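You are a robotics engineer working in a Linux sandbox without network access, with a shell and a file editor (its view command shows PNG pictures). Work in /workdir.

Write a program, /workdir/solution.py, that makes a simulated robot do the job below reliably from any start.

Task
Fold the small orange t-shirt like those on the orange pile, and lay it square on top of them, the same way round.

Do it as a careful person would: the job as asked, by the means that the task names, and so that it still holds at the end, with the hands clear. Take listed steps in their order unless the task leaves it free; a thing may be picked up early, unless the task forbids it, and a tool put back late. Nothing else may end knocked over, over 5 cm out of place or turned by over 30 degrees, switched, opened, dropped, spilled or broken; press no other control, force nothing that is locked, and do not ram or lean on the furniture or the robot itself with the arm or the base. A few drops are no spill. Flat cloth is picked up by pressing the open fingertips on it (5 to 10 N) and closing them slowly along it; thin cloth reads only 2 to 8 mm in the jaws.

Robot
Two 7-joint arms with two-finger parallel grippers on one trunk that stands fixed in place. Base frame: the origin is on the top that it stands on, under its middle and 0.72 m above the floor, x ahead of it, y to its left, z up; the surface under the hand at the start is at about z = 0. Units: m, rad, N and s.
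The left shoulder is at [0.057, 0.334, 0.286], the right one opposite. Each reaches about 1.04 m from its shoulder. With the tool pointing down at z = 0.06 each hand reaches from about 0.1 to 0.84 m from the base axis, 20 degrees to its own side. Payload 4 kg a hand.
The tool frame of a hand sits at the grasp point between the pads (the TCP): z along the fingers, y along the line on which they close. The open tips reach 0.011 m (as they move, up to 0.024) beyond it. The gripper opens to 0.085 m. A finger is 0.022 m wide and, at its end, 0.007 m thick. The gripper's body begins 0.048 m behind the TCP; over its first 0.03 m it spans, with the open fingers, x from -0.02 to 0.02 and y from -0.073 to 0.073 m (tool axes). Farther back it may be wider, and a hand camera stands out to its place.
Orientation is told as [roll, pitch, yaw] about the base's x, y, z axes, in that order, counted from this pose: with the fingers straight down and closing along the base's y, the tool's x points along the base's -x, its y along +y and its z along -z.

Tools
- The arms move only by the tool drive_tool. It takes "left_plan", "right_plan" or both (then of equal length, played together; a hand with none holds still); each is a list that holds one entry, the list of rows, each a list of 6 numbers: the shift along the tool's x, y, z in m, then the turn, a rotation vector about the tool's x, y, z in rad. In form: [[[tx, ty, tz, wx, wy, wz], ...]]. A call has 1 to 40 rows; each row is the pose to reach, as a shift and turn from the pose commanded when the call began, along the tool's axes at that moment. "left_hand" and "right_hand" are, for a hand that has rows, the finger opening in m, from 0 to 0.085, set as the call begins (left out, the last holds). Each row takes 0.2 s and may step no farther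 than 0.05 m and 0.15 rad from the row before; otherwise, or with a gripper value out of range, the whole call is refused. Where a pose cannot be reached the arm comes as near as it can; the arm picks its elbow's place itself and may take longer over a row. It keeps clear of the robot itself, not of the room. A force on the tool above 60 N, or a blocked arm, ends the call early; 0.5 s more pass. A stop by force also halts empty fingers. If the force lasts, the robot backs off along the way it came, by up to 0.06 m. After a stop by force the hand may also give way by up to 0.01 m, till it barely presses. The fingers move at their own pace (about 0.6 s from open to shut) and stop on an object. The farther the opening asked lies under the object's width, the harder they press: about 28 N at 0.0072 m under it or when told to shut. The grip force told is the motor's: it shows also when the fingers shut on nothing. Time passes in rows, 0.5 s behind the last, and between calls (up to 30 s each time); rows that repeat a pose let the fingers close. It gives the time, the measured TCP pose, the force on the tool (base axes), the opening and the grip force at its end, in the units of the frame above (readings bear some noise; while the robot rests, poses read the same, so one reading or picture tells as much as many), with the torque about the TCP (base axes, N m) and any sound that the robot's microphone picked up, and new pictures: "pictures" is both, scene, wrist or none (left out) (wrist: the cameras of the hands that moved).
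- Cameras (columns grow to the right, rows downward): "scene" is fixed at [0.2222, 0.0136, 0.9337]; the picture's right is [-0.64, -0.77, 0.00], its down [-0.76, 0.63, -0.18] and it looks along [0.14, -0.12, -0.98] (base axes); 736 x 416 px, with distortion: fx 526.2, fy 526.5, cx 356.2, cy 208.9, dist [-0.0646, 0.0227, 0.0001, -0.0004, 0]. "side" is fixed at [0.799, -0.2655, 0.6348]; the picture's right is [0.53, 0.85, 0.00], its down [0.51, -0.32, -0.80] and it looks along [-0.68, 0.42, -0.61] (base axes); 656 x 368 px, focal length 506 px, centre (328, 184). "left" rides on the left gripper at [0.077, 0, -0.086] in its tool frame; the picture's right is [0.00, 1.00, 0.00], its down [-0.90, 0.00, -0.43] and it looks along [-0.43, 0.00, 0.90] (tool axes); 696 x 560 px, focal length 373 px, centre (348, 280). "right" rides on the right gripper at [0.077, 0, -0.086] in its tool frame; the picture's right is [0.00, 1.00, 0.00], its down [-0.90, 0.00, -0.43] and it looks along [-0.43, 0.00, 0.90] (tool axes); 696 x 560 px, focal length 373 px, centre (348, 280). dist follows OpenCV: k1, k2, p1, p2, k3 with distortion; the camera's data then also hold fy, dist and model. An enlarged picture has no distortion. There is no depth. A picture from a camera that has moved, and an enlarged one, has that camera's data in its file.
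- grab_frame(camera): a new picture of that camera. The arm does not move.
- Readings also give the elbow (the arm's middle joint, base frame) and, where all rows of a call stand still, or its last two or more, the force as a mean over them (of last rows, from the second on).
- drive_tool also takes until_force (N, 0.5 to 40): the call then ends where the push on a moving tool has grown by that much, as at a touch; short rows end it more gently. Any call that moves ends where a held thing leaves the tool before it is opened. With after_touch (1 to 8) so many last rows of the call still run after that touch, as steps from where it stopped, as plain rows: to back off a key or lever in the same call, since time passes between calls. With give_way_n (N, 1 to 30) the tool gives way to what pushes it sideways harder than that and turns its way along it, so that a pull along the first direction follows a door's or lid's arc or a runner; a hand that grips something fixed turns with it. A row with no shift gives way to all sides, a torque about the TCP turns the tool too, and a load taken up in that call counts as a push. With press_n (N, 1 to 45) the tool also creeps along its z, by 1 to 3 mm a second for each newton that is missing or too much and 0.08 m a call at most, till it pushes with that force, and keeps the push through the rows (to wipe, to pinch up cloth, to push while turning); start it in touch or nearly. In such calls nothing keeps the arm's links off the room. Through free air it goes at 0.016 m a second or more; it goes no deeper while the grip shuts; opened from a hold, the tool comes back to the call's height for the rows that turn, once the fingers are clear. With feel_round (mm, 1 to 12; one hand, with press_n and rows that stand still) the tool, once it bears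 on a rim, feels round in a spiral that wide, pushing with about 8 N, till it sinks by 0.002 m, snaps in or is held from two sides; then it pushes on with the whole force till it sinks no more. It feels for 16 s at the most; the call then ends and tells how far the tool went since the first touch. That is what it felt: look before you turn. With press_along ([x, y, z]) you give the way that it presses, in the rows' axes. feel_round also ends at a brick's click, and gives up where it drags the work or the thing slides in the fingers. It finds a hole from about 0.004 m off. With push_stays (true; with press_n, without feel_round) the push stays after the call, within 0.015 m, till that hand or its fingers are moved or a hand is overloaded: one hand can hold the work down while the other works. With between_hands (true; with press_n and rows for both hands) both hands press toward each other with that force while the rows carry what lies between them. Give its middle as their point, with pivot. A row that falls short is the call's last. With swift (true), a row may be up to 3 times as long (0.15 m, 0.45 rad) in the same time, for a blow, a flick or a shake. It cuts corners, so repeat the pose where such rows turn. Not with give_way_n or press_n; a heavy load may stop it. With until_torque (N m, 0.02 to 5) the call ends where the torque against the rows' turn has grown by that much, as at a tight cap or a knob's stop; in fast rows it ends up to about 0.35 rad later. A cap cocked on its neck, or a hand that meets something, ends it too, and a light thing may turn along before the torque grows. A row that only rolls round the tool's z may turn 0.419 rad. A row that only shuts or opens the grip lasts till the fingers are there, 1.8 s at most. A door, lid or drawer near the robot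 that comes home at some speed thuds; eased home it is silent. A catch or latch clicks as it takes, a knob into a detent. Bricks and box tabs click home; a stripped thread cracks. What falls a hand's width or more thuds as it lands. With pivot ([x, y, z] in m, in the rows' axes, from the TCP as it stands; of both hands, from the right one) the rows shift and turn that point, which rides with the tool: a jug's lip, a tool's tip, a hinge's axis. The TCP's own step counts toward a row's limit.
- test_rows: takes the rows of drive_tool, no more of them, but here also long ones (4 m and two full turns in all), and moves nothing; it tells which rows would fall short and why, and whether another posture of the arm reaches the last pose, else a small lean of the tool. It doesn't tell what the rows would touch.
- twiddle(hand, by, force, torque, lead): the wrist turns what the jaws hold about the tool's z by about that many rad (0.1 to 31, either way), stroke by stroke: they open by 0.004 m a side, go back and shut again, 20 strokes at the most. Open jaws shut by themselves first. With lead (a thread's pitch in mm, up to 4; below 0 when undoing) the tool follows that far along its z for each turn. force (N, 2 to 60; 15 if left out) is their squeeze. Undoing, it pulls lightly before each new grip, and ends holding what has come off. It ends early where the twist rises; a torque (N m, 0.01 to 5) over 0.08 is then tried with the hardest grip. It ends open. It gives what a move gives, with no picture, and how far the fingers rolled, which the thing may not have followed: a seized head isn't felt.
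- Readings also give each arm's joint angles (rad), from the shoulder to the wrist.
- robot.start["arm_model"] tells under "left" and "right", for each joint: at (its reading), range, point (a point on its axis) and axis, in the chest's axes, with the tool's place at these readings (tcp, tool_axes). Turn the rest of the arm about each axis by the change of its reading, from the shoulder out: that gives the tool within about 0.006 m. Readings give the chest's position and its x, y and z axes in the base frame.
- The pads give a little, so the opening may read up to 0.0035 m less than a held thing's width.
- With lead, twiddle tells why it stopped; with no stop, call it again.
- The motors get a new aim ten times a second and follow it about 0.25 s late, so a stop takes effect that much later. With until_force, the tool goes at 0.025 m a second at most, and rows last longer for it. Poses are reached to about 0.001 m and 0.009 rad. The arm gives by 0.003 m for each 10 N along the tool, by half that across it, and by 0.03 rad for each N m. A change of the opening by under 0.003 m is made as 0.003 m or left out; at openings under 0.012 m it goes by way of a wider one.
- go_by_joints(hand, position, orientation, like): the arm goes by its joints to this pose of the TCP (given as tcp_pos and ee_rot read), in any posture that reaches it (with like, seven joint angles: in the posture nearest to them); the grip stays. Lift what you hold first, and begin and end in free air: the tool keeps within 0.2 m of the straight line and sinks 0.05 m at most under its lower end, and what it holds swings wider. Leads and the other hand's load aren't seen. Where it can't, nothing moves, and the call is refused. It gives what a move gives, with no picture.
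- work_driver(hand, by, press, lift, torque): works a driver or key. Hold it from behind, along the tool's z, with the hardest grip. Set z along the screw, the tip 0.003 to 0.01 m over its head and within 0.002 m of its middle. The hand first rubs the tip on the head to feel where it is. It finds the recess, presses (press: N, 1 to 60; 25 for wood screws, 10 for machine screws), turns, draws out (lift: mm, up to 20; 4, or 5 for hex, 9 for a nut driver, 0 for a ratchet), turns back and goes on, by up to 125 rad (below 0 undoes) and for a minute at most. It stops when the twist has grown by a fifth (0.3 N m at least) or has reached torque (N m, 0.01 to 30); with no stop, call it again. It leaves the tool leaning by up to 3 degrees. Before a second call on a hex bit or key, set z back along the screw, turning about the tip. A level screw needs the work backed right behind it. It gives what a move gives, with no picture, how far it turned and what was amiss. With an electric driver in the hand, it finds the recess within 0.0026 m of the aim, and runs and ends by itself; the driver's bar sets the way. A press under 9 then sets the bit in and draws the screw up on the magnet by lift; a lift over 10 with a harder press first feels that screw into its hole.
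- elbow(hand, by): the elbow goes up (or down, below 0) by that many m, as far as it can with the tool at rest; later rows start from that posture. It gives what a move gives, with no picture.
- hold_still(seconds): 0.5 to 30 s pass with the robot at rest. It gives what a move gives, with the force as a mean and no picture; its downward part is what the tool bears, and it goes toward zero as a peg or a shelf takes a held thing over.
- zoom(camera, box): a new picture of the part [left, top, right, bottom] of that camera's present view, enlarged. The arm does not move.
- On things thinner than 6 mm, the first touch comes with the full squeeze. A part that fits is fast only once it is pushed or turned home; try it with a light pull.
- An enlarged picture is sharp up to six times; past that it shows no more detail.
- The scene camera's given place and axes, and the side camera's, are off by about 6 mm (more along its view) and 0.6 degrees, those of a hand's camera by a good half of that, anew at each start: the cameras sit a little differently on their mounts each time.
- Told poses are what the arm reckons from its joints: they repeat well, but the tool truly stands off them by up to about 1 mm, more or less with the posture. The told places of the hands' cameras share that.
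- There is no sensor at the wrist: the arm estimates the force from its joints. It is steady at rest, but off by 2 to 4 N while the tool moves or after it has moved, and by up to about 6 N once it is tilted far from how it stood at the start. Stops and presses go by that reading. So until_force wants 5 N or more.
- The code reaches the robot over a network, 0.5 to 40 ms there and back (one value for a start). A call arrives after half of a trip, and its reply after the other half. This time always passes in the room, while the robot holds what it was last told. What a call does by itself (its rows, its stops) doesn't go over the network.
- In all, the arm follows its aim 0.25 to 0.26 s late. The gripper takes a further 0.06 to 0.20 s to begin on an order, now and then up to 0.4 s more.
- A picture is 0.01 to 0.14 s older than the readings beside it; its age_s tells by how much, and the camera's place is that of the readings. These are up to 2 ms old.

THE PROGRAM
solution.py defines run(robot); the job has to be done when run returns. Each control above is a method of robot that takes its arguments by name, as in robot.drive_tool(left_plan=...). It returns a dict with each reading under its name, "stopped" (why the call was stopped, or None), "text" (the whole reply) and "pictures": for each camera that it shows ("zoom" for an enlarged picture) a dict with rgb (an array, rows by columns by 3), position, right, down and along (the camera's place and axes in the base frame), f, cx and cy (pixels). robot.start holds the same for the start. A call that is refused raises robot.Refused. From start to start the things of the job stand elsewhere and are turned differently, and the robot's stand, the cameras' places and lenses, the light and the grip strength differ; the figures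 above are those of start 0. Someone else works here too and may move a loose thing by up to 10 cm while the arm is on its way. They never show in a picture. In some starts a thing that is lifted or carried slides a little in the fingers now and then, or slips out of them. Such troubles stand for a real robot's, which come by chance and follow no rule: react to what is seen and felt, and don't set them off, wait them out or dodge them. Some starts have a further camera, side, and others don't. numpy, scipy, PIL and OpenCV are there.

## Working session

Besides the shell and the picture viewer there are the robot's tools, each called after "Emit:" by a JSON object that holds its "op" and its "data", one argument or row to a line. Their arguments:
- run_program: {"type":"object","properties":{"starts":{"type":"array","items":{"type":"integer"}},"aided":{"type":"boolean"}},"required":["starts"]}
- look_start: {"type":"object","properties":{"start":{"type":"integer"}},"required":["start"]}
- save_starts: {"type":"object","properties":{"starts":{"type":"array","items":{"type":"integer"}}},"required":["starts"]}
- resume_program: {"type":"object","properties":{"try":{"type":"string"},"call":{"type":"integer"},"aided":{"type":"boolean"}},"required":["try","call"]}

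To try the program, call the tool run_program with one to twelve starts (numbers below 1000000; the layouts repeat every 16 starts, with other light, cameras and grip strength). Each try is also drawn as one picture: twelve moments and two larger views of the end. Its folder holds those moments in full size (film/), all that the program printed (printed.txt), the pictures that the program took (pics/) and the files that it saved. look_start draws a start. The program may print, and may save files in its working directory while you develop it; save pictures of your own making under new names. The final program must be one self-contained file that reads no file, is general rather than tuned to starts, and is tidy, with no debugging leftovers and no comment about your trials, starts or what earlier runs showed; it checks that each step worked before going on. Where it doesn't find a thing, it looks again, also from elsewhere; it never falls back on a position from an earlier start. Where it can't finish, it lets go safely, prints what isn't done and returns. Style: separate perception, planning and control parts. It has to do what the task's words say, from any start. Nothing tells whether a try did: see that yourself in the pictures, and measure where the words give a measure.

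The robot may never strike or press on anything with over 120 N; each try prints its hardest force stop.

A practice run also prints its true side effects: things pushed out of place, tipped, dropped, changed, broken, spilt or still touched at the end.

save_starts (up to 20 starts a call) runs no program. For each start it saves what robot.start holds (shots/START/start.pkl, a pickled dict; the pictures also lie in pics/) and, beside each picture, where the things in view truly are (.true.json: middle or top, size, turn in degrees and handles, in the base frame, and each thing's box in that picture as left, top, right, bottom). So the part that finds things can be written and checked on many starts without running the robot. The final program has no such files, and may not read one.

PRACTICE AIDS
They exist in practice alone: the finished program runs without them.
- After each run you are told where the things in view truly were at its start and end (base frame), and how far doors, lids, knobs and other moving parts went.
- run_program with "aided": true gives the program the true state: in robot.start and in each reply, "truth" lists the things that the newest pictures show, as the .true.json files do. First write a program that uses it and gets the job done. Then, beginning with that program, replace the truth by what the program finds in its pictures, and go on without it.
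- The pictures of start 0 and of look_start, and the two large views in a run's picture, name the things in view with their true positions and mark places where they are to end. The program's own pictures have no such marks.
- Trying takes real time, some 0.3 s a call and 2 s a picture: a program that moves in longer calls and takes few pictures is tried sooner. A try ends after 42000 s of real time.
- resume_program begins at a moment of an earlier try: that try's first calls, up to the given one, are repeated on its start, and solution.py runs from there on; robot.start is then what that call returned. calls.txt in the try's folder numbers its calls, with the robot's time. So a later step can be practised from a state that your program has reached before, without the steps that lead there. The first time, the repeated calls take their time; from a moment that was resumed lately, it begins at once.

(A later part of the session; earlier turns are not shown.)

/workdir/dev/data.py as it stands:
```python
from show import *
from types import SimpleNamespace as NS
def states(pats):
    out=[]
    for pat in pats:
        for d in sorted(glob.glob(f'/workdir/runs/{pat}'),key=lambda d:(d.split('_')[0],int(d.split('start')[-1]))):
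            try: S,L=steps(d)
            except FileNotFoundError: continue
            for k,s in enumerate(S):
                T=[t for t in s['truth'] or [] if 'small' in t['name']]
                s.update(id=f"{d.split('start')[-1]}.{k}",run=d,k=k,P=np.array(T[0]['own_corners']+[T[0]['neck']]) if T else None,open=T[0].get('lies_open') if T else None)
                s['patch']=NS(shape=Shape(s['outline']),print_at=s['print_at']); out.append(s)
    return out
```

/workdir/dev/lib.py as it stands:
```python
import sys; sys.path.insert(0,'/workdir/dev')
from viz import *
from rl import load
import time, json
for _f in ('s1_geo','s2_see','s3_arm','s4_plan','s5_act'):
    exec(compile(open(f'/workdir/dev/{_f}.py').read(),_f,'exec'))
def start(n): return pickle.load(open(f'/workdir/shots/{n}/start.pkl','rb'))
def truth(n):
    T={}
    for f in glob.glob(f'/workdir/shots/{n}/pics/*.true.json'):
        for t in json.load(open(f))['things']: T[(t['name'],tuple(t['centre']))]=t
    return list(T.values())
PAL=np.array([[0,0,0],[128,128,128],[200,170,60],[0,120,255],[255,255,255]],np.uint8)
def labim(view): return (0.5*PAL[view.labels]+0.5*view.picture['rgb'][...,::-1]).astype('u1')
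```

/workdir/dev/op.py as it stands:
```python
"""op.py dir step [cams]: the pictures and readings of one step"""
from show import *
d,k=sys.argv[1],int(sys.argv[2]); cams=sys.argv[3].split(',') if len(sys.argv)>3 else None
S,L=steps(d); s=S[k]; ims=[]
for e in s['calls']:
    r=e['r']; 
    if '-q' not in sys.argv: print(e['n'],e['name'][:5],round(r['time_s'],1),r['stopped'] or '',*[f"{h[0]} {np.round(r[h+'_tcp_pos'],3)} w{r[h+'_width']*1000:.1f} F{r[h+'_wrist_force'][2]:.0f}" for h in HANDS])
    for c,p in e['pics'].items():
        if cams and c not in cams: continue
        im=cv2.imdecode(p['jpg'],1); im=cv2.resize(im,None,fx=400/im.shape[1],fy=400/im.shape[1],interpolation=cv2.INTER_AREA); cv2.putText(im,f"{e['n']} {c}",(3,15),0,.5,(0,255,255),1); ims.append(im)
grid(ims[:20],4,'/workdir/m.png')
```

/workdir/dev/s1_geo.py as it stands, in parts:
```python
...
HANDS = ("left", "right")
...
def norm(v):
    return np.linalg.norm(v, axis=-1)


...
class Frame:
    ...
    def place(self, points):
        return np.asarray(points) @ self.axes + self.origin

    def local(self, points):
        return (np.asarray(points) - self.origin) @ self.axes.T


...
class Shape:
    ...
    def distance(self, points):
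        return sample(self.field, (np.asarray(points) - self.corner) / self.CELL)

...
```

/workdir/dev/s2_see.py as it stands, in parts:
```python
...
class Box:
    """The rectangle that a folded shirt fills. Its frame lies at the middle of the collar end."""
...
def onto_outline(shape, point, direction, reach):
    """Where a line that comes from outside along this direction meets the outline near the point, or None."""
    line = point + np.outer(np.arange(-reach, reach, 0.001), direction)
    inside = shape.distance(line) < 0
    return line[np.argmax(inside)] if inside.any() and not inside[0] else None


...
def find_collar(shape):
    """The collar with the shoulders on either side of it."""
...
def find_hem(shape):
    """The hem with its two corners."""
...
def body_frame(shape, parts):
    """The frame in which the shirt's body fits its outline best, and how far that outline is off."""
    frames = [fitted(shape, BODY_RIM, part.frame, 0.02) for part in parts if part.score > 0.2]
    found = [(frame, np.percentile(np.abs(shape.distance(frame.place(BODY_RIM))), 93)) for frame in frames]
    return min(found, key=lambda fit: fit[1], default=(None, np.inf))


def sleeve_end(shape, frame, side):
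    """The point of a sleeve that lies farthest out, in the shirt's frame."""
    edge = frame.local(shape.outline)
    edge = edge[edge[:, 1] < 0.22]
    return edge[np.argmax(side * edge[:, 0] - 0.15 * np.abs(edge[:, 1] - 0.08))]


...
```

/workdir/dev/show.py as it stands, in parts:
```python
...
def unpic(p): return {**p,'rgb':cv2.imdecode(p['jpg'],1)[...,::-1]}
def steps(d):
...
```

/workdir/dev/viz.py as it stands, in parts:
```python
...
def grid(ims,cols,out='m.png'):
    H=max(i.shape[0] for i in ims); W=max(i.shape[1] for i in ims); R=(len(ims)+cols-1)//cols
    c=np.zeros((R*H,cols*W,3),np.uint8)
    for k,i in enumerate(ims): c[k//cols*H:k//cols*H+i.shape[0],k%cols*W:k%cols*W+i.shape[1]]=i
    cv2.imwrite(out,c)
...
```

View /workdir/m.png

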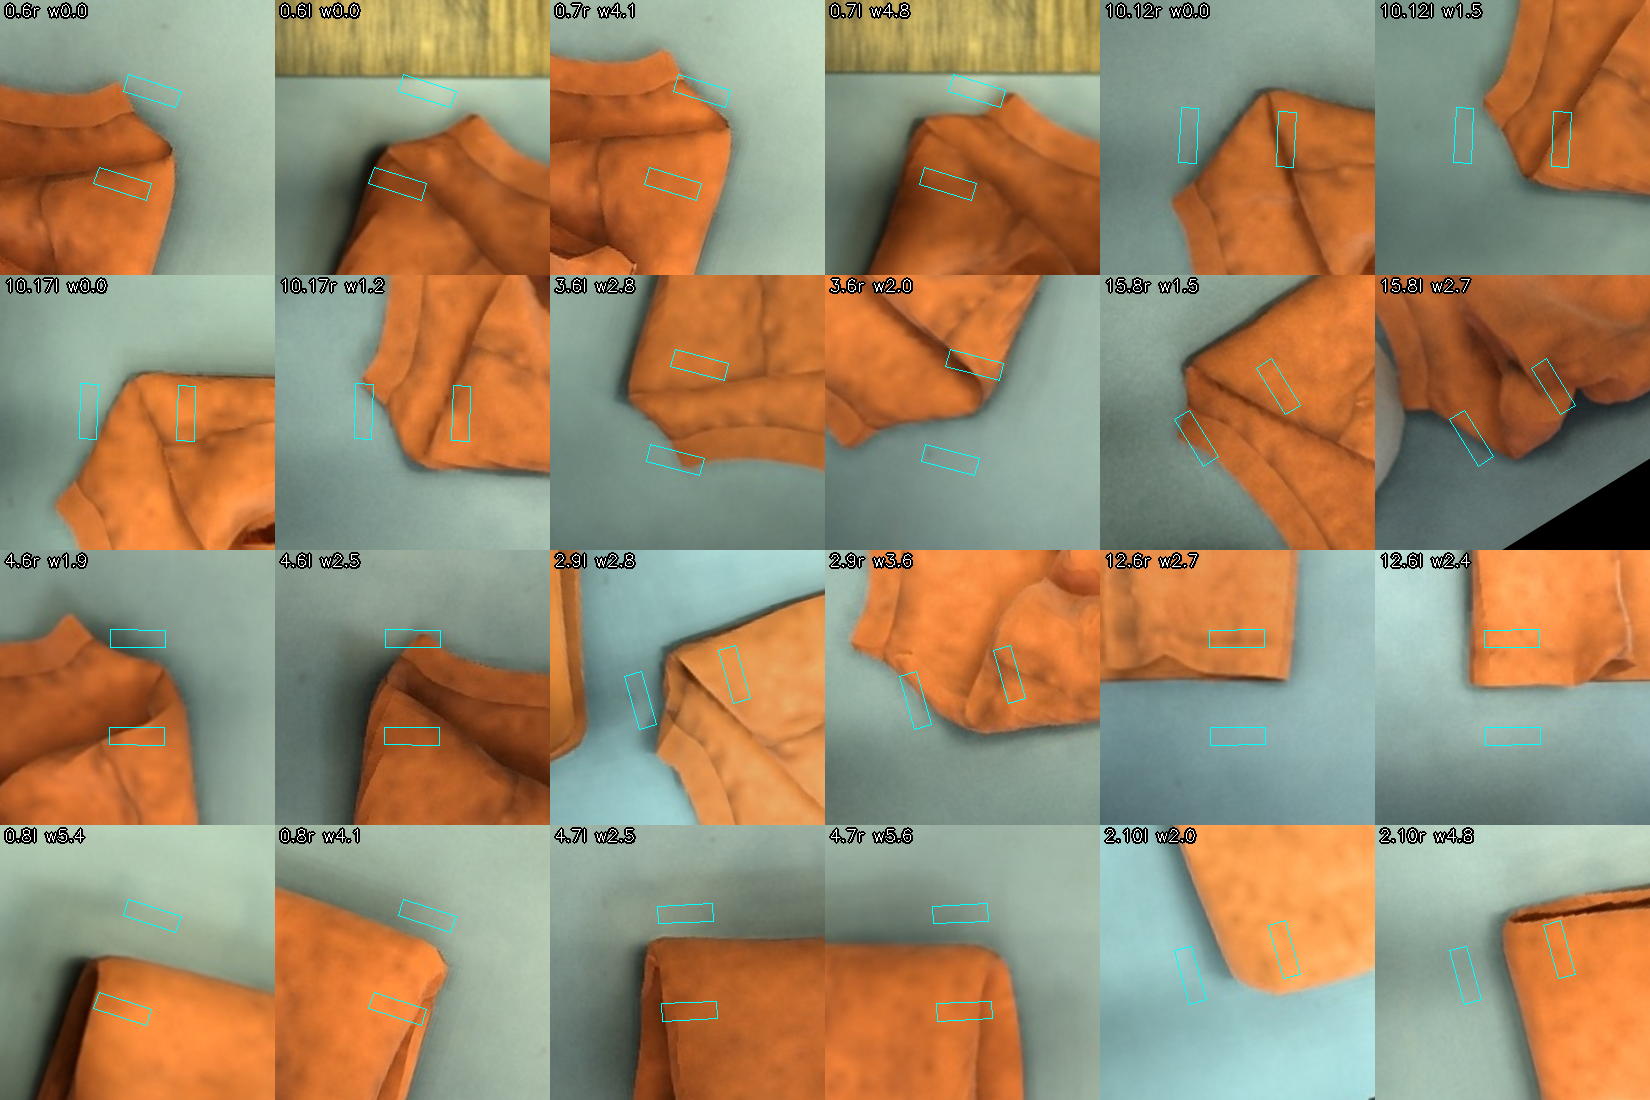

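```bash
cd /workdir/dev; export OMP_NUM_THREADS=1 OPENBLAS_NUM_THREADS=1; python op.py ../runs/012_start7 4; python - <<'E'
from show import *
np.set_printoptions(linewidth=200,suppress=True,precision=2)
for d,k in ((7,4),(12,3)):
    S,L=steps(f'../runs/012_start{d}'); s=S[k]; print(np.hstack([s['routes']['left'],s['routes']['right']]))
E
```

```text
74 go_by 245.5  l [0.272 0.16  0.174] w85.2 F1 r [ 0.35  -0.454  0.304] w32.0 F-1
75 go_by 255.6  l [0.272 0.16  0.174] w85.2 F1 r [0.543 0.088 0.174] w32.0 F-2
76 drive 256.9  l [0.272 0.16  0.174] w32.8 F1 r [0.543 0.088 0.174] w32.0 F-2
77 drive 258.7  l [0.272 0.159 0.026] w32.8 F7 r [0.543 0.088 0.026] w32.0 F3
78 drive 259.4  l [0.272 0.159 0.026] w32.8 F5 r [0.543 0.088 0.026] w32.0 F6
79 drive 260.3  l [0.272 0.159 0.026] w2.4 F4 r [0.544 0.089 0.027] w2.4 F6
80 drive 266.1  l [0.653 0.055 0.458] w2.4 F-1 r [ 0.586 -0.221  0.46 ] w2.4 F-2
81 drive 270.2  l [0.247 0.162 0.036] w2.0 F0 r [ 0.173 -0.108  0.036] w2.4 F-1
82 drive 272.6  l [0.246 0.162 0.174] w32.0 F1 r [ 0.174 -0.109  0.174] w32.4 F0
83 go_by 277.1  l [0.334 0.001 0.474] w32.0 F-1 r [ 0.174 -0.109  0.174] w32.4 F0
84 go_by 280.0  l [0.334 0.001 0.474] w32.0 F-1 r [ 0.35  -0.455  0.304] w32.4 F-1
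85 drive 281.3  l [0.334 0.001 0.474] w85.2 F-1 r [ 0.35  -0.455  0.304] w32.4 F-1
86 go_by 284.6  l [0.35  0.456 0.304] w85.2 F2 r [ 0.35  -0.455  0.304] w32.4 F-1
87 go_by 287.4  l [0.35  0.456 0.304] w85.2 F2 r [ 0.401 -0.003  0.416] w32.4 F-1
88 drive 288.7  l [0.35  0.456 0.304] w85.2 F2 r [ 0.401 -0.003  0.416] w84.8 F-1
[[ 0.27  0.16  0.    2.88  0.    0.    0.54  0.09  0.    6.03  0.    0.  ]
 [ 0.26  0.12  0.14  2.88  0.    0.    0.53  0.05  0.14  6.03  0.    0.  ]
 [ 0.23  0.05  0.4   2.88  0.    0.    0.51 -0.02  0.4   6.03  0.06  0.06]
 [ 0.32  0.07  0.44  2.49  0.   -0.06  0.55 -0.1   0.44  5.63  0.18  0.06]
 [ 0.43  0.09  0.44  2.1   0.06 -0.06  0.57 -0.16  0.44  5.24  0.18  0.  ]
 [ 0.54  0.08  0.44  1.7   0.18 -0.06  0.58 -0.2   0.44  4.84  0.18  0.  ]
 [ 0.66  0.05  0.44  1.31  0.42 -0.18  0.59 -0.22  0.44  4.45  0.18  0.  ]
 [ 0.66  0.05  0.41  1.31  0.36 -0.18  0.59 -0.22  0.41  4.45  0.12  0.  ]
 [ 0.59  0.07  0.37  1.31  0.12 -0.06  0.52 -0.2   0.37  4.45  0.    0.  ]
 [ 0.52  0.09  0.32  1.31  0.    0.    0.45 -0.18  0.32  4.45  0.    0.  ]
 [ 0.42  0.12  0.25  1.31  0.    0.    0.35 -0.16  0.25  4.45  0.    0.  ]
 [ 0.3   0.15  0.13  1.31  0.    0.    0.23 -0.12  0.13  4.45  0.    0.  ]
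 [ 0.26  0.16  0.05  1.31  0.    0.    0.18 -0.11  0.05  4.45  0.   -0.06]
 [ 0.25  0.16  0.01  1.31 -0.06  0.    0.17 -0.11  0.01  4.45  0.   -0.06]]
[[ 0.22  0.17  0.    3.21 -0.18 -0.01  0.5   0.19  0.    3.21  0.    0.  ]
 [ 0.22  0.15  0.14  3.21  0.    0.    0.5   0.16  0.14  3.21  0.    0.  ]
 [ 0.2   0.1   0.4   3.21  0.    0.    0.48  0.12  0.4   3.21  0.12  0.24]
 [ 0.16  0.13  0.44  2.8   0.06 -0.06  0.42  0.03  0.44  2.8   0.12  0.12]
 [ 0.13  0.15  0.44  2.39  0.   -0.12  0.33 -0.04  0.44  2.39  0.06  0.06]
 [ 0.12  0.16  0.44  1.98  0.   -0.12  0.23 -0.1   0.44  1.98  0.    0.06]
 [ 0.12  0.14  0.44  1.57  0.   -0.12  0.12 -0.14  0.44  1.57  0.    0.12]
 [ 0.12  0.14  0.41  1.57  0.    0.    0.12 -0.14  0.41  1.57  0.    0.  ]
 [ 0.19  0.14  0.37  1.57  0.    0.    0.19 -0.14  0.37  1.57  0.    0.  ]
 [ 0.27  0.14  0.32  1.57  0.    0.    0.27 -0.14  0.32  1.57  0.    0.  ]
 [ 0.37  0.14  0.25  1.57  0.    0.    0.37 -0.14  0.25  1.57  0.    0.  ]
 [ 0.49  0.14  0.13  1.57  0.    0.    0.49 -0.14  0.13  1.57  0.    0.  ]
 [ 0.54  0.14  0.05  1.57  0.    0.    0.54 -0.14  0.05  1.57  0.    0.  ]
 [ 0.55  0.14  0.01  1.57  0.    0.    0.55 -0.14  0.01  1.57  0.    0.  ]]
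```

View /workdir/m.png

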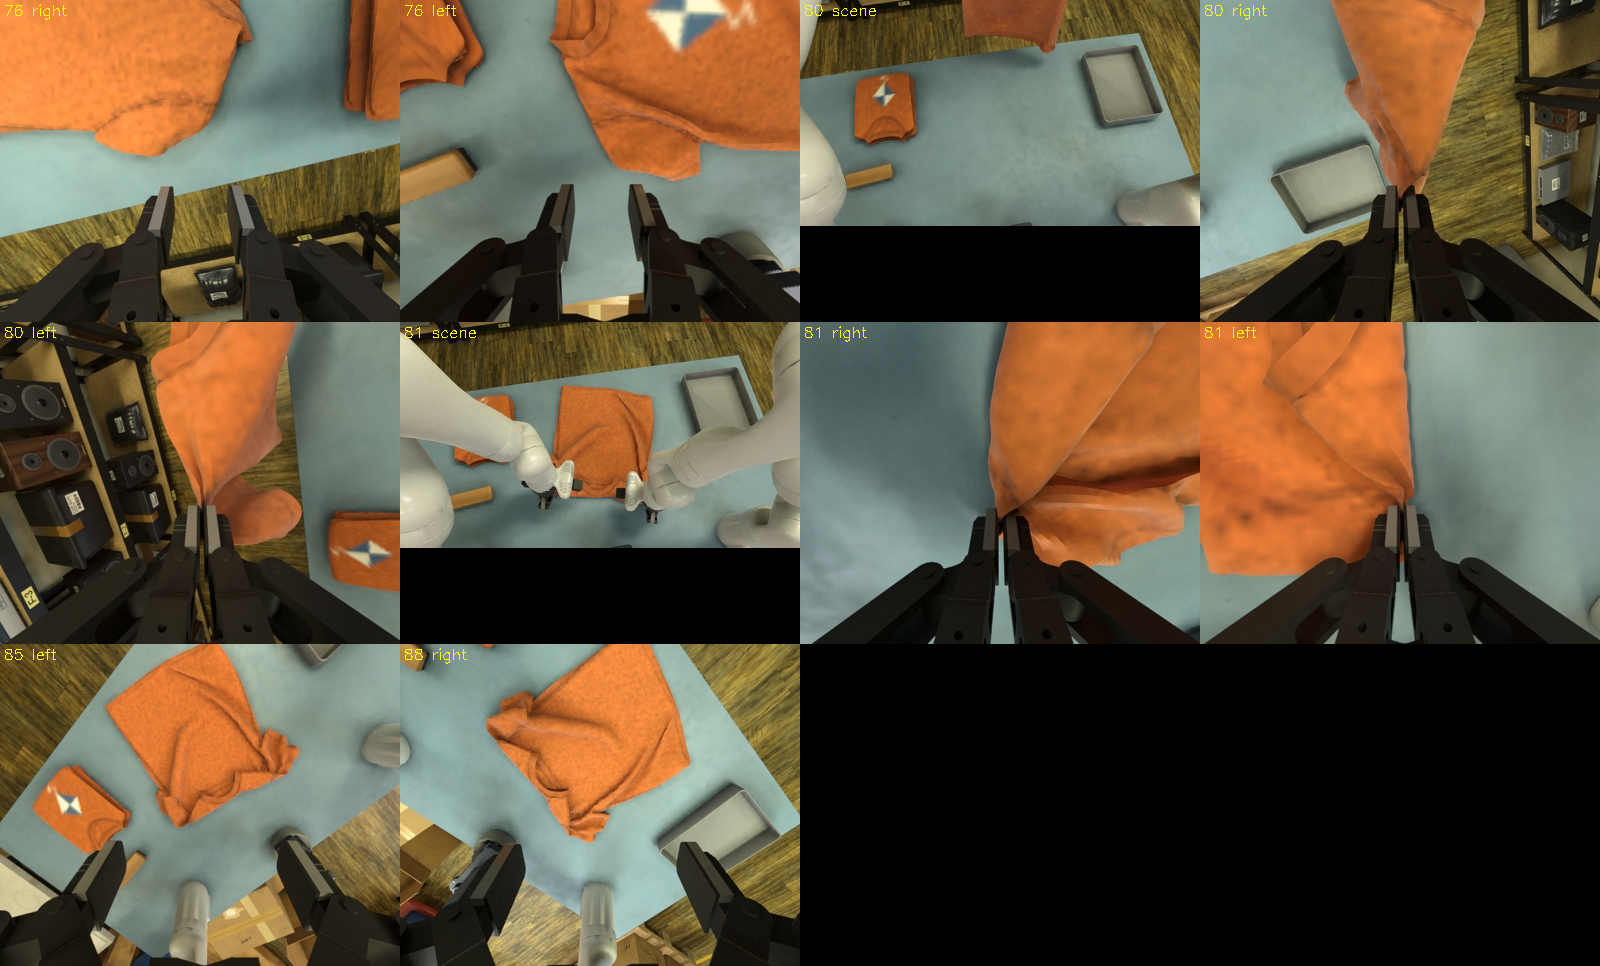

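```bash
cd /workdir/dev; export OMP_NUM_THREADS=1 OPENBLAS_NUM_THREADS=1; python - <<'E'
from show import *
np.set_printoptions(linewidth=200,suppress=True,precision=2)
for d,k in ((3,11),(3,12),(3,13),(1,13)):
    S,L=steps(f'../runs/012_start{d}'); s=S[k]; print(d,k,'cost',round(s['cost'],1),s.get('setback')); R=np.hstack([s['routes'][h] for h in HANDS if h in s['routes']])
    if k!=13 or d==1: print(R[[0,2,3,len(R)//2,-7,-5,-1]])
    for e in s['calls'][:11]:
        r=e['r']; a=e['args']; H=[h for h in HANDS if h+'_plan' in a or a.get('hand')==h]
        if e['name']!='go_by_joints': print(e['n'],len((a.get('left_plan') or a['right_plan'])[0]),round(r['time_s'],1),r['stopped'] or '',*[f"{h[0]} {np.round(r[h+'_tcp_pos'],3)} w{r[h+'_width']*1000:.1f} F{r[h+'_wrist_force'][2]:.0f} q{np.array(r[h+'_joint angles'])}" for h in H])
    for e in L:
        if e['kind']=='refused' and k==11: print(e['name'],e['text'][:200],{a:np.array(b)[0,:2] for a,b in e['args'].items() if 'plan' in a})
E
sed -n '150,185p' ../runs/012_start3/calls.txt | cut -c1-220 | head -12
```

```text
3 11 cost 15.5 the left arm found no way
[[ 0.32  0.03  0.    1.23  0.    0.    0.19 -0.35  0.    1.23 -0.2  -0.57]
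 [ 0.36  0.05  0.39  1.23  0.    0.    0.22 -0.33  0.39  1.23  0.    0.  ]
 [ 0.39  0.28  0.43  0.75  0.    0.    0.09  0.    0.43  0.75  0.    0.06]
 [ 0.41  0.39  0.36  0.26  0.    0.    0.02  0.29  0.36  0.26  0.    0.24]
 [ 0.38  0.47  0.4   0.26  0.    0.   -0.    0.37  0.4   0.26  0.    0.48]
 [ 0.43  0.31  0.32  0.26  0.    0.    0.04  0.21  0.32  0.26  0.    0.  ]
 [ 0.51 -0.01  0.01  0.26  0.    0.    0.13 -0.11  0.01  0.26  0.   -0.12]]
138 5 475.4  l [0.32 0.03 0.17] w32.5 F2 q[ 0.13  0.63 -1.1   1.85  0.64  1.07  0.43] r [ 0.19 -0.33  0.17] w31.6 F1 q[-0.28  0.86 -1.57  2.37  0.64  1.56  2.52]
139 6 477.2  l [0.32 0.03 0.03] w32.5 F6 q[ 0.32  0.85 -0.81  2.01  0.96  0.72  0.17] r [ 0.19 -0.33  0.03] w32.5 F11 q[-0.03  1.2  -1.13  2.48  1.11  1.32  2.2 ]
140 2 478.2  l [0.32 0.03 0.03] w3.9 F7 q[ 0.32  0.85 -0.81  2.    0.96  0.72  0.17] r [ 0.19 -0.33  0.03] w6.7 F10 q[-0.03  1.2  -1.13  2.49  1.11  1.32  2.2 ]
141 28 485.1  l [0.39 0.47 0.45] w3.9 F-1 q[-1.29  0.55 -1.78  1.27  0.64  1.96  2.6 ] r [-0.    0.35  0.45] w3.9 F-0 q[-1.22 -0.62 -2.41  0.76 -0.49  1.33  1.98]
142 9 487.7  l [0.39 0.44 0.48] w3.9 F1 q[-1.13  0.26 -1.21  1.15  0.31  1.89  2.91] r [0.01 0.33 0.48] w3.9 F1 q[-1.2  -0.56 -2.38  0.77 -0.48  1.38  1.99]
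143 3 489.8  l [0.39 0.44 0.48] w31.9 F1 q[-1.13  0.26 -1.21  1.15  0.31  1.89  2.91] r [0.01 0.33 0.48] w31.9 F1 q[-1.2  -0.56 -2.38  0.78 -0.48  1.38  1.99]
drive_tool row 1 steps farther than a row can; nothing moved {'right_plan': array([[ 0.01, -0.  ,  0.06,  0.06,  0.02,  0.  ],
       [ 0.01, -0.03,  0.06,  0.13,  0.04,  0.  ]]), 'left_plan': array([[0.  , 0.03, 0.06, 0.06, 0.01, 0.  ],
       [0.  , 0.  , 0.07, 0.06, 0.01, 0.  ]])}
go_by_joints it found no way there; nothing moved {}
go_by_joints it found no way there; nothing moved {}
3 12 cost 0.8 the arms did not get through
[[ 0.29  0.23  0.    1.99  0.    0.  ]
 [ 0.24  0.3   0.52  1.99  0.12  0.6 ]
 [ 0.41  0.07  0.56  2.3   0.3   0.36]
 [ 0.49 -0.11  0.48  2.62  0.18  0.12]
 [ 0.58 -0.17  0.53  2.62  0.42  0.06]
 [ 0.39 -0.06  0.42  2.62  0.06  0.  ]
 [ 0.02  0.16  0.01  2.62  0.    0.  ]]
163 1 555.6  r [0.29 0.23 0.17] w31.9 F-0 q[ 1.15  0.81 -0.08  1.06  0.06  1.27 -2.38]
164 6 557.4  r [0.29 0.23 0.03] w31.9 F5 q[ 1.16  0.98 -0.05  1.22  0.05  0.94 -2.38]
165 2 558.9  r [0.29 0.23 0.03] w5.9 F5 q[ 1.16  0.98 -0.05  1.22  0.05  0.94 -2.37]
166 27 562.1  r [0.24 0.28 0.52] w4.5 F-0 q[ 1.22  0.43 -0.08  0.79 -0.02  1.36 -2.44]
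167 12 565.0  r [0.29 0.23 0.06] w4.5 F1 q[ 1.16  0.94 -0.07  1.19  0.07  1.02 -2.39]
168 5 567.1  r [0.28 0.23 0.17] w32.5 F1 q[ 1.16  0.81 -0.06  1.06  0.05  1.27 -2.38]
171 1 575.5  r [0.2  0.21 0.47] w85.1 F-1 q[ 1.11  0.49 -0.53  0.77  0.35  1.68 -1.47]
3 13 cost 7.1 the fingers did not get down to the cloth
174 1 596.0  r [0.27 0.36 0.17] w31.9 F-1 q[ 1.13  1.07 -0.63  0.65  0.62  1.35  2.76]
175 6 598.2  r [0.26 0.37 0.05] w37.5 F27 q[ 1.1   1.19 -0.6   0.83  0.65  1.07  2.69]
176 5 599.8 stopped in row 5 (right hand): the held thing left the tool; the commanded pose is now the measured one r [0.26 0.37 0.15] w31.6 F0 q[ 1.13  1.1  -0.62  0.69  0.62  1.3   2.76]
177 3 600.9  r [0.26 0.37 0.17] w31.6 F-2 q[ 1.14  1.08 -0.63  0.63  0.61  1.36  2.78]
180 1 616.7  l [0.18 0.29 0.47] w85.1 F1 q[ 0.06 -0.54 -0.04  1.68 -0.07  1.81  0.67]
1 13 cost 6.5 the arms did not get through
[[ 0.02  0.17  0.    2.56 -0.45  0.3   0.42 -0.09  0.    5.7   0.    0.  ]
 [ 0.04  0.16  0.34  2.56  0.    0.    0.44 -0.1   0.34  5.7   0.    0.  ]
 [-0.02  0.02  0.38  2.46  0.    0.    0.36 -0.29  0.38  5.6   0.    0.  ]
 [-0.02 -0.08  0.32  2.36  0.    0.    0.32 -0.42  0.32  5.5   0.    0.  ]
 [-0.07 -0.13  0.36  2.36  0.    0.    0.27 -0.47  0.36  5.5   0.    0.  ]
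 [ 0.04 -0.02  0.28  2.36  0.    0.    0.38 -0.36  0.28  5.5   0.    0.  ]
 [ 0.25  0.19  0.01  2.36 -0.06  0.06  0.59 -0.15  0.01  5.5   0.    0.  ]]
167 4 588.6  l [0.03 0.16 0.17] w31.9 F2 q[ 0.4   0.43 -1.02  2.28 -0.05  1.   -0.82] r [ 0.42 -0.1   0.17] w31.7 F2 q[ 0.59  0.42  0.02  1.78 -0.01  0.94  2.  ]
168 6 590.5  l [0.03 0.16 0.03] w31.9 F5 q[ 0.73  0.84 -0.63  2.41  0.26  0.45 -0.97] r [ 0.42 -0.1   0.03] w31.7 F8 q[ 0.57  0.7  -0.01  1.92  0.01  0.52  1.98]
169 2 591.9  l [0.03 0.16 0.03] w4.8 F1 q[ 0.73  0.84 -0.64  2.41  0.26  0.46 -0.97] r [ 0.42 -0.1   0.03] w4.0 F5 q[ 0.57  0.7  -0.01  1.92  0.01  0.52  1.98]
170 20 596.0  l [-0.03 -0.02  0.41] w4.0 F2 q[ 1.14  0.18 -0.83  1.4   0.13  1.62 -1.25] r [ 0.32 -0.36  0.41] w4.0 F2 q[ 0.18 -0.13  0.26  1.66  0.03  1.61  2.49]
171 16 600.0  l [0.03 0.16 0.06] w4.0 F2 q[ 0.8   0.64 -0.7   2.47  0.25  0.47 -1.1 ] r [ 0.42 -0.1   0.05] w4.0 F4 q[ 0.56  0.64 -0.02  1.9   0.02  0.61  1.97]
172 5 602.8  l [0.03 0.16 0.17] w31.9 F2 q[ 0.43  0.3  -1.06  2.31 -0.04  0.97 -0.89] r [ 0.42 -0.1   0.17] w31.9 F1 q[ 0.57  0.44 -0.01  1.77  0.01  0.95  1.98]
175 1 611.1  l [0.24 0.03 0.47] w85.1 F1 q[ 0.27  0.11 -0.9   1.25  0.12  1.74 -0.35]
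150 515.4 s drive_tool
151 519.0 s go_by_joints
152 519.7 s drive_tool
153 522.9 s go_by_joints
154 525.5 s go_by_joints
155 526.2 s drive_tool
156 529.7 s go_by_joints
157 531.9 s go_by_joints
158 532.6 s drive_tool
159 535.7 s go_by_joints
160 536.4 s drive_tool
161 547.0 s go_by_joints
```

```bash
cd /workdir/dev; export OMP_NUM_THREADS=1 OPENBLAS_NUM_THREADS=1; cat > t30.py <<'E'
from data import *
for s in states([sys.argv[1]]):
    if s.get('short') in ('off',) or s['P'] is None or s.get('short','').startswith(('fold the','lay it on')): continue
    sh=s['patch'].shape; c,h=find_collar(sh),find_hem(sh); P=s['P'][:,:2]
    ce=norm(c.frame.place([0,.016])-P[4]) if c.frame else 9
    he=min(norm(h.spots-P[:2]).max(),norm(h.spots-P[1::-1]).max()) if h.frame else 9
    f,m=body_frame(sh,(c,h))
    if max(c.score,h.score)<0.42 and ce>.02: continue
    reach=[round(abs(sleeve_end(sh,f,sd)[0]),2) for sd in(-1,1)] if m<.03 else ''
    print(f"{s['id']:6}{s.get('short','')[:6]:7}A{sh.area:.3f} c{c.score:.2f}{'+' if ce<.02 else '-'} h{h.score:.2f}{'+' if he<.03 else '-'} m{min(m,1)*1000:.0f} {'P' if s['print_at'] is not None else ''}",*reach,end=' | ')
E
python t30.py '012*'
```

```text
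0.1   tip    A0.054 c0.53- h0.00- m251  | 0.2   ends   A0.068 c0.44- h0.49- m205  | 0.3   collar A0.105 c0.79+ h0.36- m78  | 0.4   fold a A0.142 c0.89+ h0.95+ m5  0.2 0.25 | 0.5   fold a A0.112 c0.73+ h0.26- m70  | 0.11  ends   A0.060 c0.14+ h0.58- m212  | 0.12  collar A0.103 c0.89+ h0.45- m84  | 0.13  collar A0.138 c0.81+ h0.98+ m5  0.19 0.23 | 0.14         A0.138 c0.82+ h0.98+ m4  0.19 0.24 | 1.2   ends   A0.050 c0.43- h0.00- m239  | 1.3   collar A0.094 c0.83+ h0.31- m142 P | 1.4   collar A0.136 c0.90+ h0.94+ m6  0.2 0.22 | 1.5   fold a A0.135 c0.94+ h0.84+ m9  0.2 0.22 | 1.6   fold a A0.107 c0.78+ h0.45- m77  | 1.8   tip    A0.043 c0.38+ h0.00- m131  | 1.9   tip    A0.041 c0.54- h0.00- m226  | 1.10  collar A0.055 c0.80+ h0.00- m275  | 1.11  collar A0.064 c0.66- h0.44- m144 P | 1.12  tip    A0.073 c0.35- h0.53+ m146  | 2.3   tip    A0.066 c0.56- h0.28- m222  | 2.4   ends   A0.055 c0.00- h0.42- m231  | 2.5   collar A0.102 c0.88+ h0.40- m96  | 2.6   collar A0.136 c0.96+ h0.98+ m3  0.21 0.19 | 2.7   fold a A0.138 c0.97+ h0.98+ m3  0.2 0.21 | 2.8   fold a A0.112 c0.80+ h0.40- m58  | 3.1   tip    A0.047 c0.61- h0.48- m246  | 3.2   ends   A0.055 c0.60- h0.61- m234 P | 3.3   collar A0.101 c0.96+ h0.43- m114  | 3.4   fold a A0.139 c0.85+ h0.89+ m9  0.25 0.22 | 3.5   fold a A0.106 c0.65+ h0.29- m70  | 3.10  tip    A0.034 c0.44- h0.00- m162 P | 4.1   tip    A0.060 c0.22- h0.43- m217  | 4.2   ends   A0.049 c0.00- h0.47- m224  | 4.3   collar A0.090 c0.75+ h0.41- m144 P | 4.4   fold a A0.134 c0.80+ h0.97+ m10  0.21 0.21 | 4.5   fold a A0.106 c0.01- h0.45- m48  | 4.10  ends   A0.057 c0.53- h0.63- m142  | 4.11  collar A0.092 c0.67+ h0.64+ m114  | 4.12  hem    A0.101 c0.59+ h0.96+ m103  | 4.13  collar A0.131 c0.93+ h0.98+ m5  0.17 0.21 | 4.14         A0.131 c0.96+ h0.98+ m6  0.18 0.21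 | 5.1   tip    A0.043 c0.46- h0.00- m145  | 5.2   collar A0.058 c0.71- h0.48- m215  | 5.5   collar A0.101 c0.93+ h0.40- m102  | 5.6   collar A0.132 c0.88+ h0.51- m23  0.24 0.23 | 5.7   hem    A0.127 c0.91+ h0.88+ m31  | 5.8          A0.135 c0.60+ h0.95+ m10 P 0.21 0.22 | 6.1   tip    A0.059 c0.03- h0.47- m181 P | 6.3   tip    A0.102 c0.36+ h0.49- m58  | 6.5   collar A0.094 c0.93+ h0.48- m137 P | 6.6   hem    A0.115 c0.00- h0.63+ m60  | 6.7   collar A0.133 c0.79+ h0.90+ m10 P 0.19 0.22 | 6.8   hem    A0.119 c0.27- h0.81+ m57  | 6.9   hem    A0.131 c0.15+ h0.94+ m19 P 0.21 0.2 | 6.10  tip    A0.136 c0.03+ h0.95+ m7  0.2 0.22 | 6.11  ends   A0.060 c0.20- h0.48- m210  | 6.12         A0.107 c0.81+ h0.47- m115  | 7.1   tip    A0.055 c0.48- h0.00- m249  | 7.3   hem    A0.107 c0.25- h0.78+ m38 P | 7.4   collar A0.133 c0.83+ h0.88+ m7 P 0.18 0.21 | 7.5   hem    A0.119 c0.31- h0.75+ m57  | 7.6   collar A0.126 c0.71+ h0.68+ m13 P 0.19 0.19 | 7.7   hem    A0.117 c0.35+ h0.63+ m33  | 7.8   fold a A0.138 c0.89+ h0.81+ m4  0.21 0.2 | 7.9   fold a A0.109 c0.79+ h0.35- m66  | 7.10  tip    A0.080 c0.52+ h0.50- m87  | 7.13  tip    A0.056 c0.54- h0.58- m197 P | 10.1  collar A0.044 c0.88- h0.00- m284  | 10.2  collar A0.091 c0.76+ h0.34- m123  | 10.3  hem    A0.127 c0.26+ h0.92+ m37  | 10.4  collar A0.132 c0.74+ h0.82+ m8 P 0.21 0.21 | 10.5  hem    A0.115 c0.27- h0.63+ m58  | 10.6  hem    A0.130 c0.33+ h0.78+ m13 P 0.19 0.2 | 10.7  tip    A0.133 c0.42+ h0.97+ m9 P 0.19 0.2 | 10.8  ends   A0.063 c0.38- h0.52- m206 P | 10.9  hem    A0.110 c0.23- h0.95+ m100  | 10.10 fold a A0.140 c0.97+ h0.96+ m2  0.21 0.2 | 10.11 fold a A0.110 c0.76+ h0.13- m63  | 11.3  tip    A0.063 c0.00- h0.46- m223  | 11.5  ends   A0.057 c0.09+ h0.58- m155  | 11.6  tip    A0.064 c0.21- h0.47- m259  | 11.7  tip    A0.061 c0.52-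 h0.00- m275 P | 11.8  ends   A0.062 c0.10- h0.49- m244  | 11.9  collar A0.086 c0.91+ h0.55- m200  | 11.10 collar A0.132 c0.92+ h0.97+ m6  0.21 0.16 | 11.11 hem    A0.135 c0.94+ h0.97+ m4  0.22 0.16 | 11.12        A0.139 c0.84+ h0.97+ m7 P 0.19 0.22 | 12.2  ends   A0.068 c0.46- h0.64- m220 P | 12.3  collar A0.091 c0.59+ h0.42- m156  | 12.4  fold a A0.139 c0.77+ h0.96+ m6  0.22 0.24 | 12.5  fold a A0.107 c0.09- h0.53- m36  | 12.10 ends   A0.044 c0.45- h0.00- m217  | 12.14        A0.065 c0.19- h0.65- m240 P | 15.4  collar A0.065 c0.90+ h0.00- m278  | 15.5  collar A0.131 c0.87+ h0.97+ m17  0.24 0.2 | 15.6  fold a A0.135 c0.90+ h0.97+ m13  0.24 0.22 | 15.7  fold a A0.109 c0.71+ h0.43- m62  | 15.10        A0.051 c0.53- h0.56- m233 P | 
```

```bash
cd /workdir/dev; export OMP_NUM_THREADS=1 OPENBLAS_NUM_THREADS=1; cat > t31.py <<'E'
from data import *
ims=[]
for s in states([sys.argv[1]]):
    if s['id'] not in sys.argv[2:]: continue
    sh=s['patch'].shape; b=Box(sh,s['angle']); ys=np.linspace(.045,b.length-.015,6)
    E=np.array([[b.frame.local(onto_outline(sh,b.frame.place([sd*b.width/2,y]),-sd*b.frame.axes[0],.05))[0] for y in ys] for sd in(-1,1)])
    print(s['id'],f'w{b.width:.3f} l{b.length:.3f} fill{b.filled:.2f} out{b.sticks_out:.3f}',np.round((E[1]-E[0])*1000),'neck x %.0f'%(1000*b.frame.local(s['P'][4,:2])[0]), 'corners',np.round(1000*b.frame.local(s['P'][:2,:2])).tolist())
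    c=b.middle; p=unpic(s['pics'][-1]); im=top(p,None,c,(.5,.5),.00125,label=s['id']); M=cv2.getRotationMatrix2D((200,200),-np.degrees(b.frame.angle)+90,1)
    im=cv2.warpAffine(im,M,(400,400))[:,100:300].copy(); cv2.putText(im,s['id'],(3,15),0,.5,(0,255,255),1); ims.append(im)
grid(ims,9,'/workdir/m.png')
E
python t31.py '012*' 0.6 1.7 2.9 3.6 4.6 7.10 10.12 12.6 15.8 1.8 12.7 0.8 4.7 2.10 3.8
```

```text
0.6 w0.176 l0.439 fill1.00 out0.006 [173. 176. 177. 178. 178. 177.] neck x 1 corners [[-29.0, 434.0], [31.0, 444.0]]
0.8 w0.178 l0.230 fill1.00 out0.008 [177. 179. 179. 179. 177. 164.] neck x 3 corners [[-11.0, 198.0], [35.0, 213.0]]
1.7 w0.183 l0.432 fill1.00 out0.009 [171. 183. 187. 191. 181. 175.] neck x 11 corners [[-14.0, 407.0], [59.0, 421.0]]
1.8 w0.185 l0.237 fill1.00 out0.014 [171. 184. 183. 191. 197. 203.] neck x 12 corners [[-44.0, 61.0], [65.0, 48.0]]
2.9 w0.196 l0.433 fill1.00 out0.006 [191. 198. 201. 199. 187. 180.] neck x -3 corners [[-40.0, 426.0], [60.0, 425.0]]
2.10 w0.200 l0.219 fill1.00 out0.013 [211. 208. 200. 196. 195. 192.] neck x -9 corners [[-22.0, 210.0], [58.0, 208.0]]
3.6 w0.188 l0.429 fill1.00 out0.006 [191. 193. 188. 187. 185. 181.] neck x -19 corners [[-46.0, 430.0], [30.0, 432.0]]
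3.8 w0.201 l0.211 fill1.00 out0.013 [197. 200. 202. 203. 206. 208.] neck x 5 corners [[-43.0, 207.0], [29.0, 214.0]]
4.6 w0.183 l0.429 fill1.00 out0.006 [169. 177. 183. 191. 188. 183.] neck x 7 corners [[-48.0, 427.0], [49.0, 426.0]]
4.7 w0.190 l0.215 fill1.00 out0.012 [193. 194. 191. 189. 191. 184.] neck x 8 corners [[-33.0, 206.0], [50.0, 207.0]]
7.10 w0.187 l0.434 fill1.00 out0.009 [187. 189. 188. 187. 187. 171.] neck x 2 corners [[-49.0, 429.0], [53.0, 420.0]]
10.12 w0.179 l0.433 fill1.00 out0.009 [184. 176. 179. 182. 180. 177.] neck x 5 corners [[-27.0, 429.0], [40.0, 439.0]]
12.6 w0.185 l0.434 fill1.00 out0.007 [181. 187. 185. 185. 185. 183.] neck x -18 corners [[-40.0, 427.0], [37.0, 423.0]]
12.7 w0.189 l0.240 fill1.00 out0.003 [183. 189. 186. 190. 191. 191.] neck x -14 corners [[-30.0, 59.0], [46.0, 73.0]]
15.8 w0.186 l0.419 fill1.00 out0.013 [179. 185. 187. 187. 189. 185.] neck x -13 corners [[-46.0, 426.0], [36.0, 405.0]]
```

View /workdir/m.png

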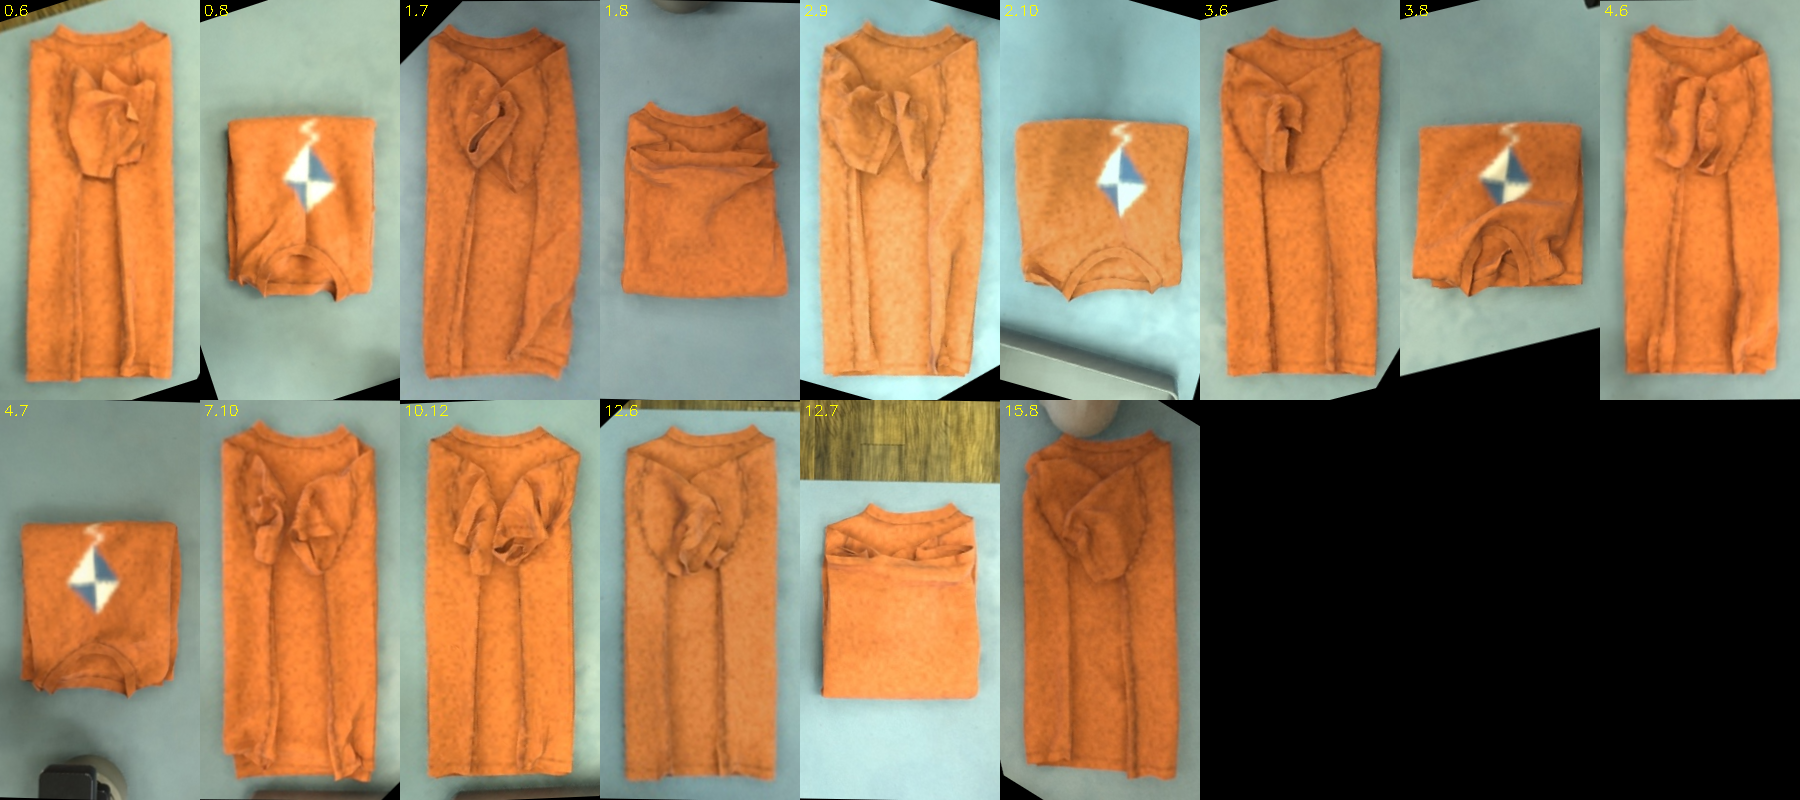

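```bash
cd /workdir/dev; export OMP_NUM_THREADS=1 OPENBLAS_NUM_THREADS=1; cat > t32.py <<'E'
from data import *
ims=[]
for s in states(sys.argv[1:]):
    if s['P'] is None: continue
    sh=s['patch'].shape
    if sh.area<.125: continue
    c,h=find_collar(sh),find_hem(sh); f,m=body_frame(sh,(c,h))
    if m>.014: continue
    S=f.local(s['P'][2:4,:2])
    for sd in(-1,1):
        e=sleeve_end(sh,f,sd); t=S[np.argmax(sd*S[:,0])]
        pts=np.stack(np.meshgrid(np.arange(.165,.27,.002),np.arange(0,.25,.002)),-1)*[sd,1]; A=(sh.distance(f.place(pts))<0).sum()*4e-6
        res=.0016; c0=f.place([sd*.18,.12]); im=top(unpic(s['pics'][-1]),None,c0,(.32,.32),res); M=cv2.getRotationMatrix2D((100,100),-np.degrees(f.angle)+90,1); im=cv2.warpAffine(im,M,(200,200))
        px=lambda p:(int(100-(p[0]-sd*.18)/res),int(100+(p[1]-.12)/res))
        cv2.circle(im,px(e),3,(0,255,0),-1); cv2.circle(im,px(t),3,(255,0,0),-1)
        im=(im if sd<0 else im[:,::-1])[25:175,45:165].copy()
        cv2.putText(im,f"{s['id']} {abs(e[0]):.3f}",(2,12),0,.4,(0,0,0),1); cv2.putText(im,f"A{A*1e4:.0f} d{norm(e-t)*1000:.0f}",(2,145),0,.4,(0,0,0),1); ims.append((abs(e[0]),im))
grid([im for _,im in sorted(ims,key=lambda x:x[0])],14,'/workdir/m.png')
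E
python t32.py '012*' '009*'
```

```text
(no output)
```

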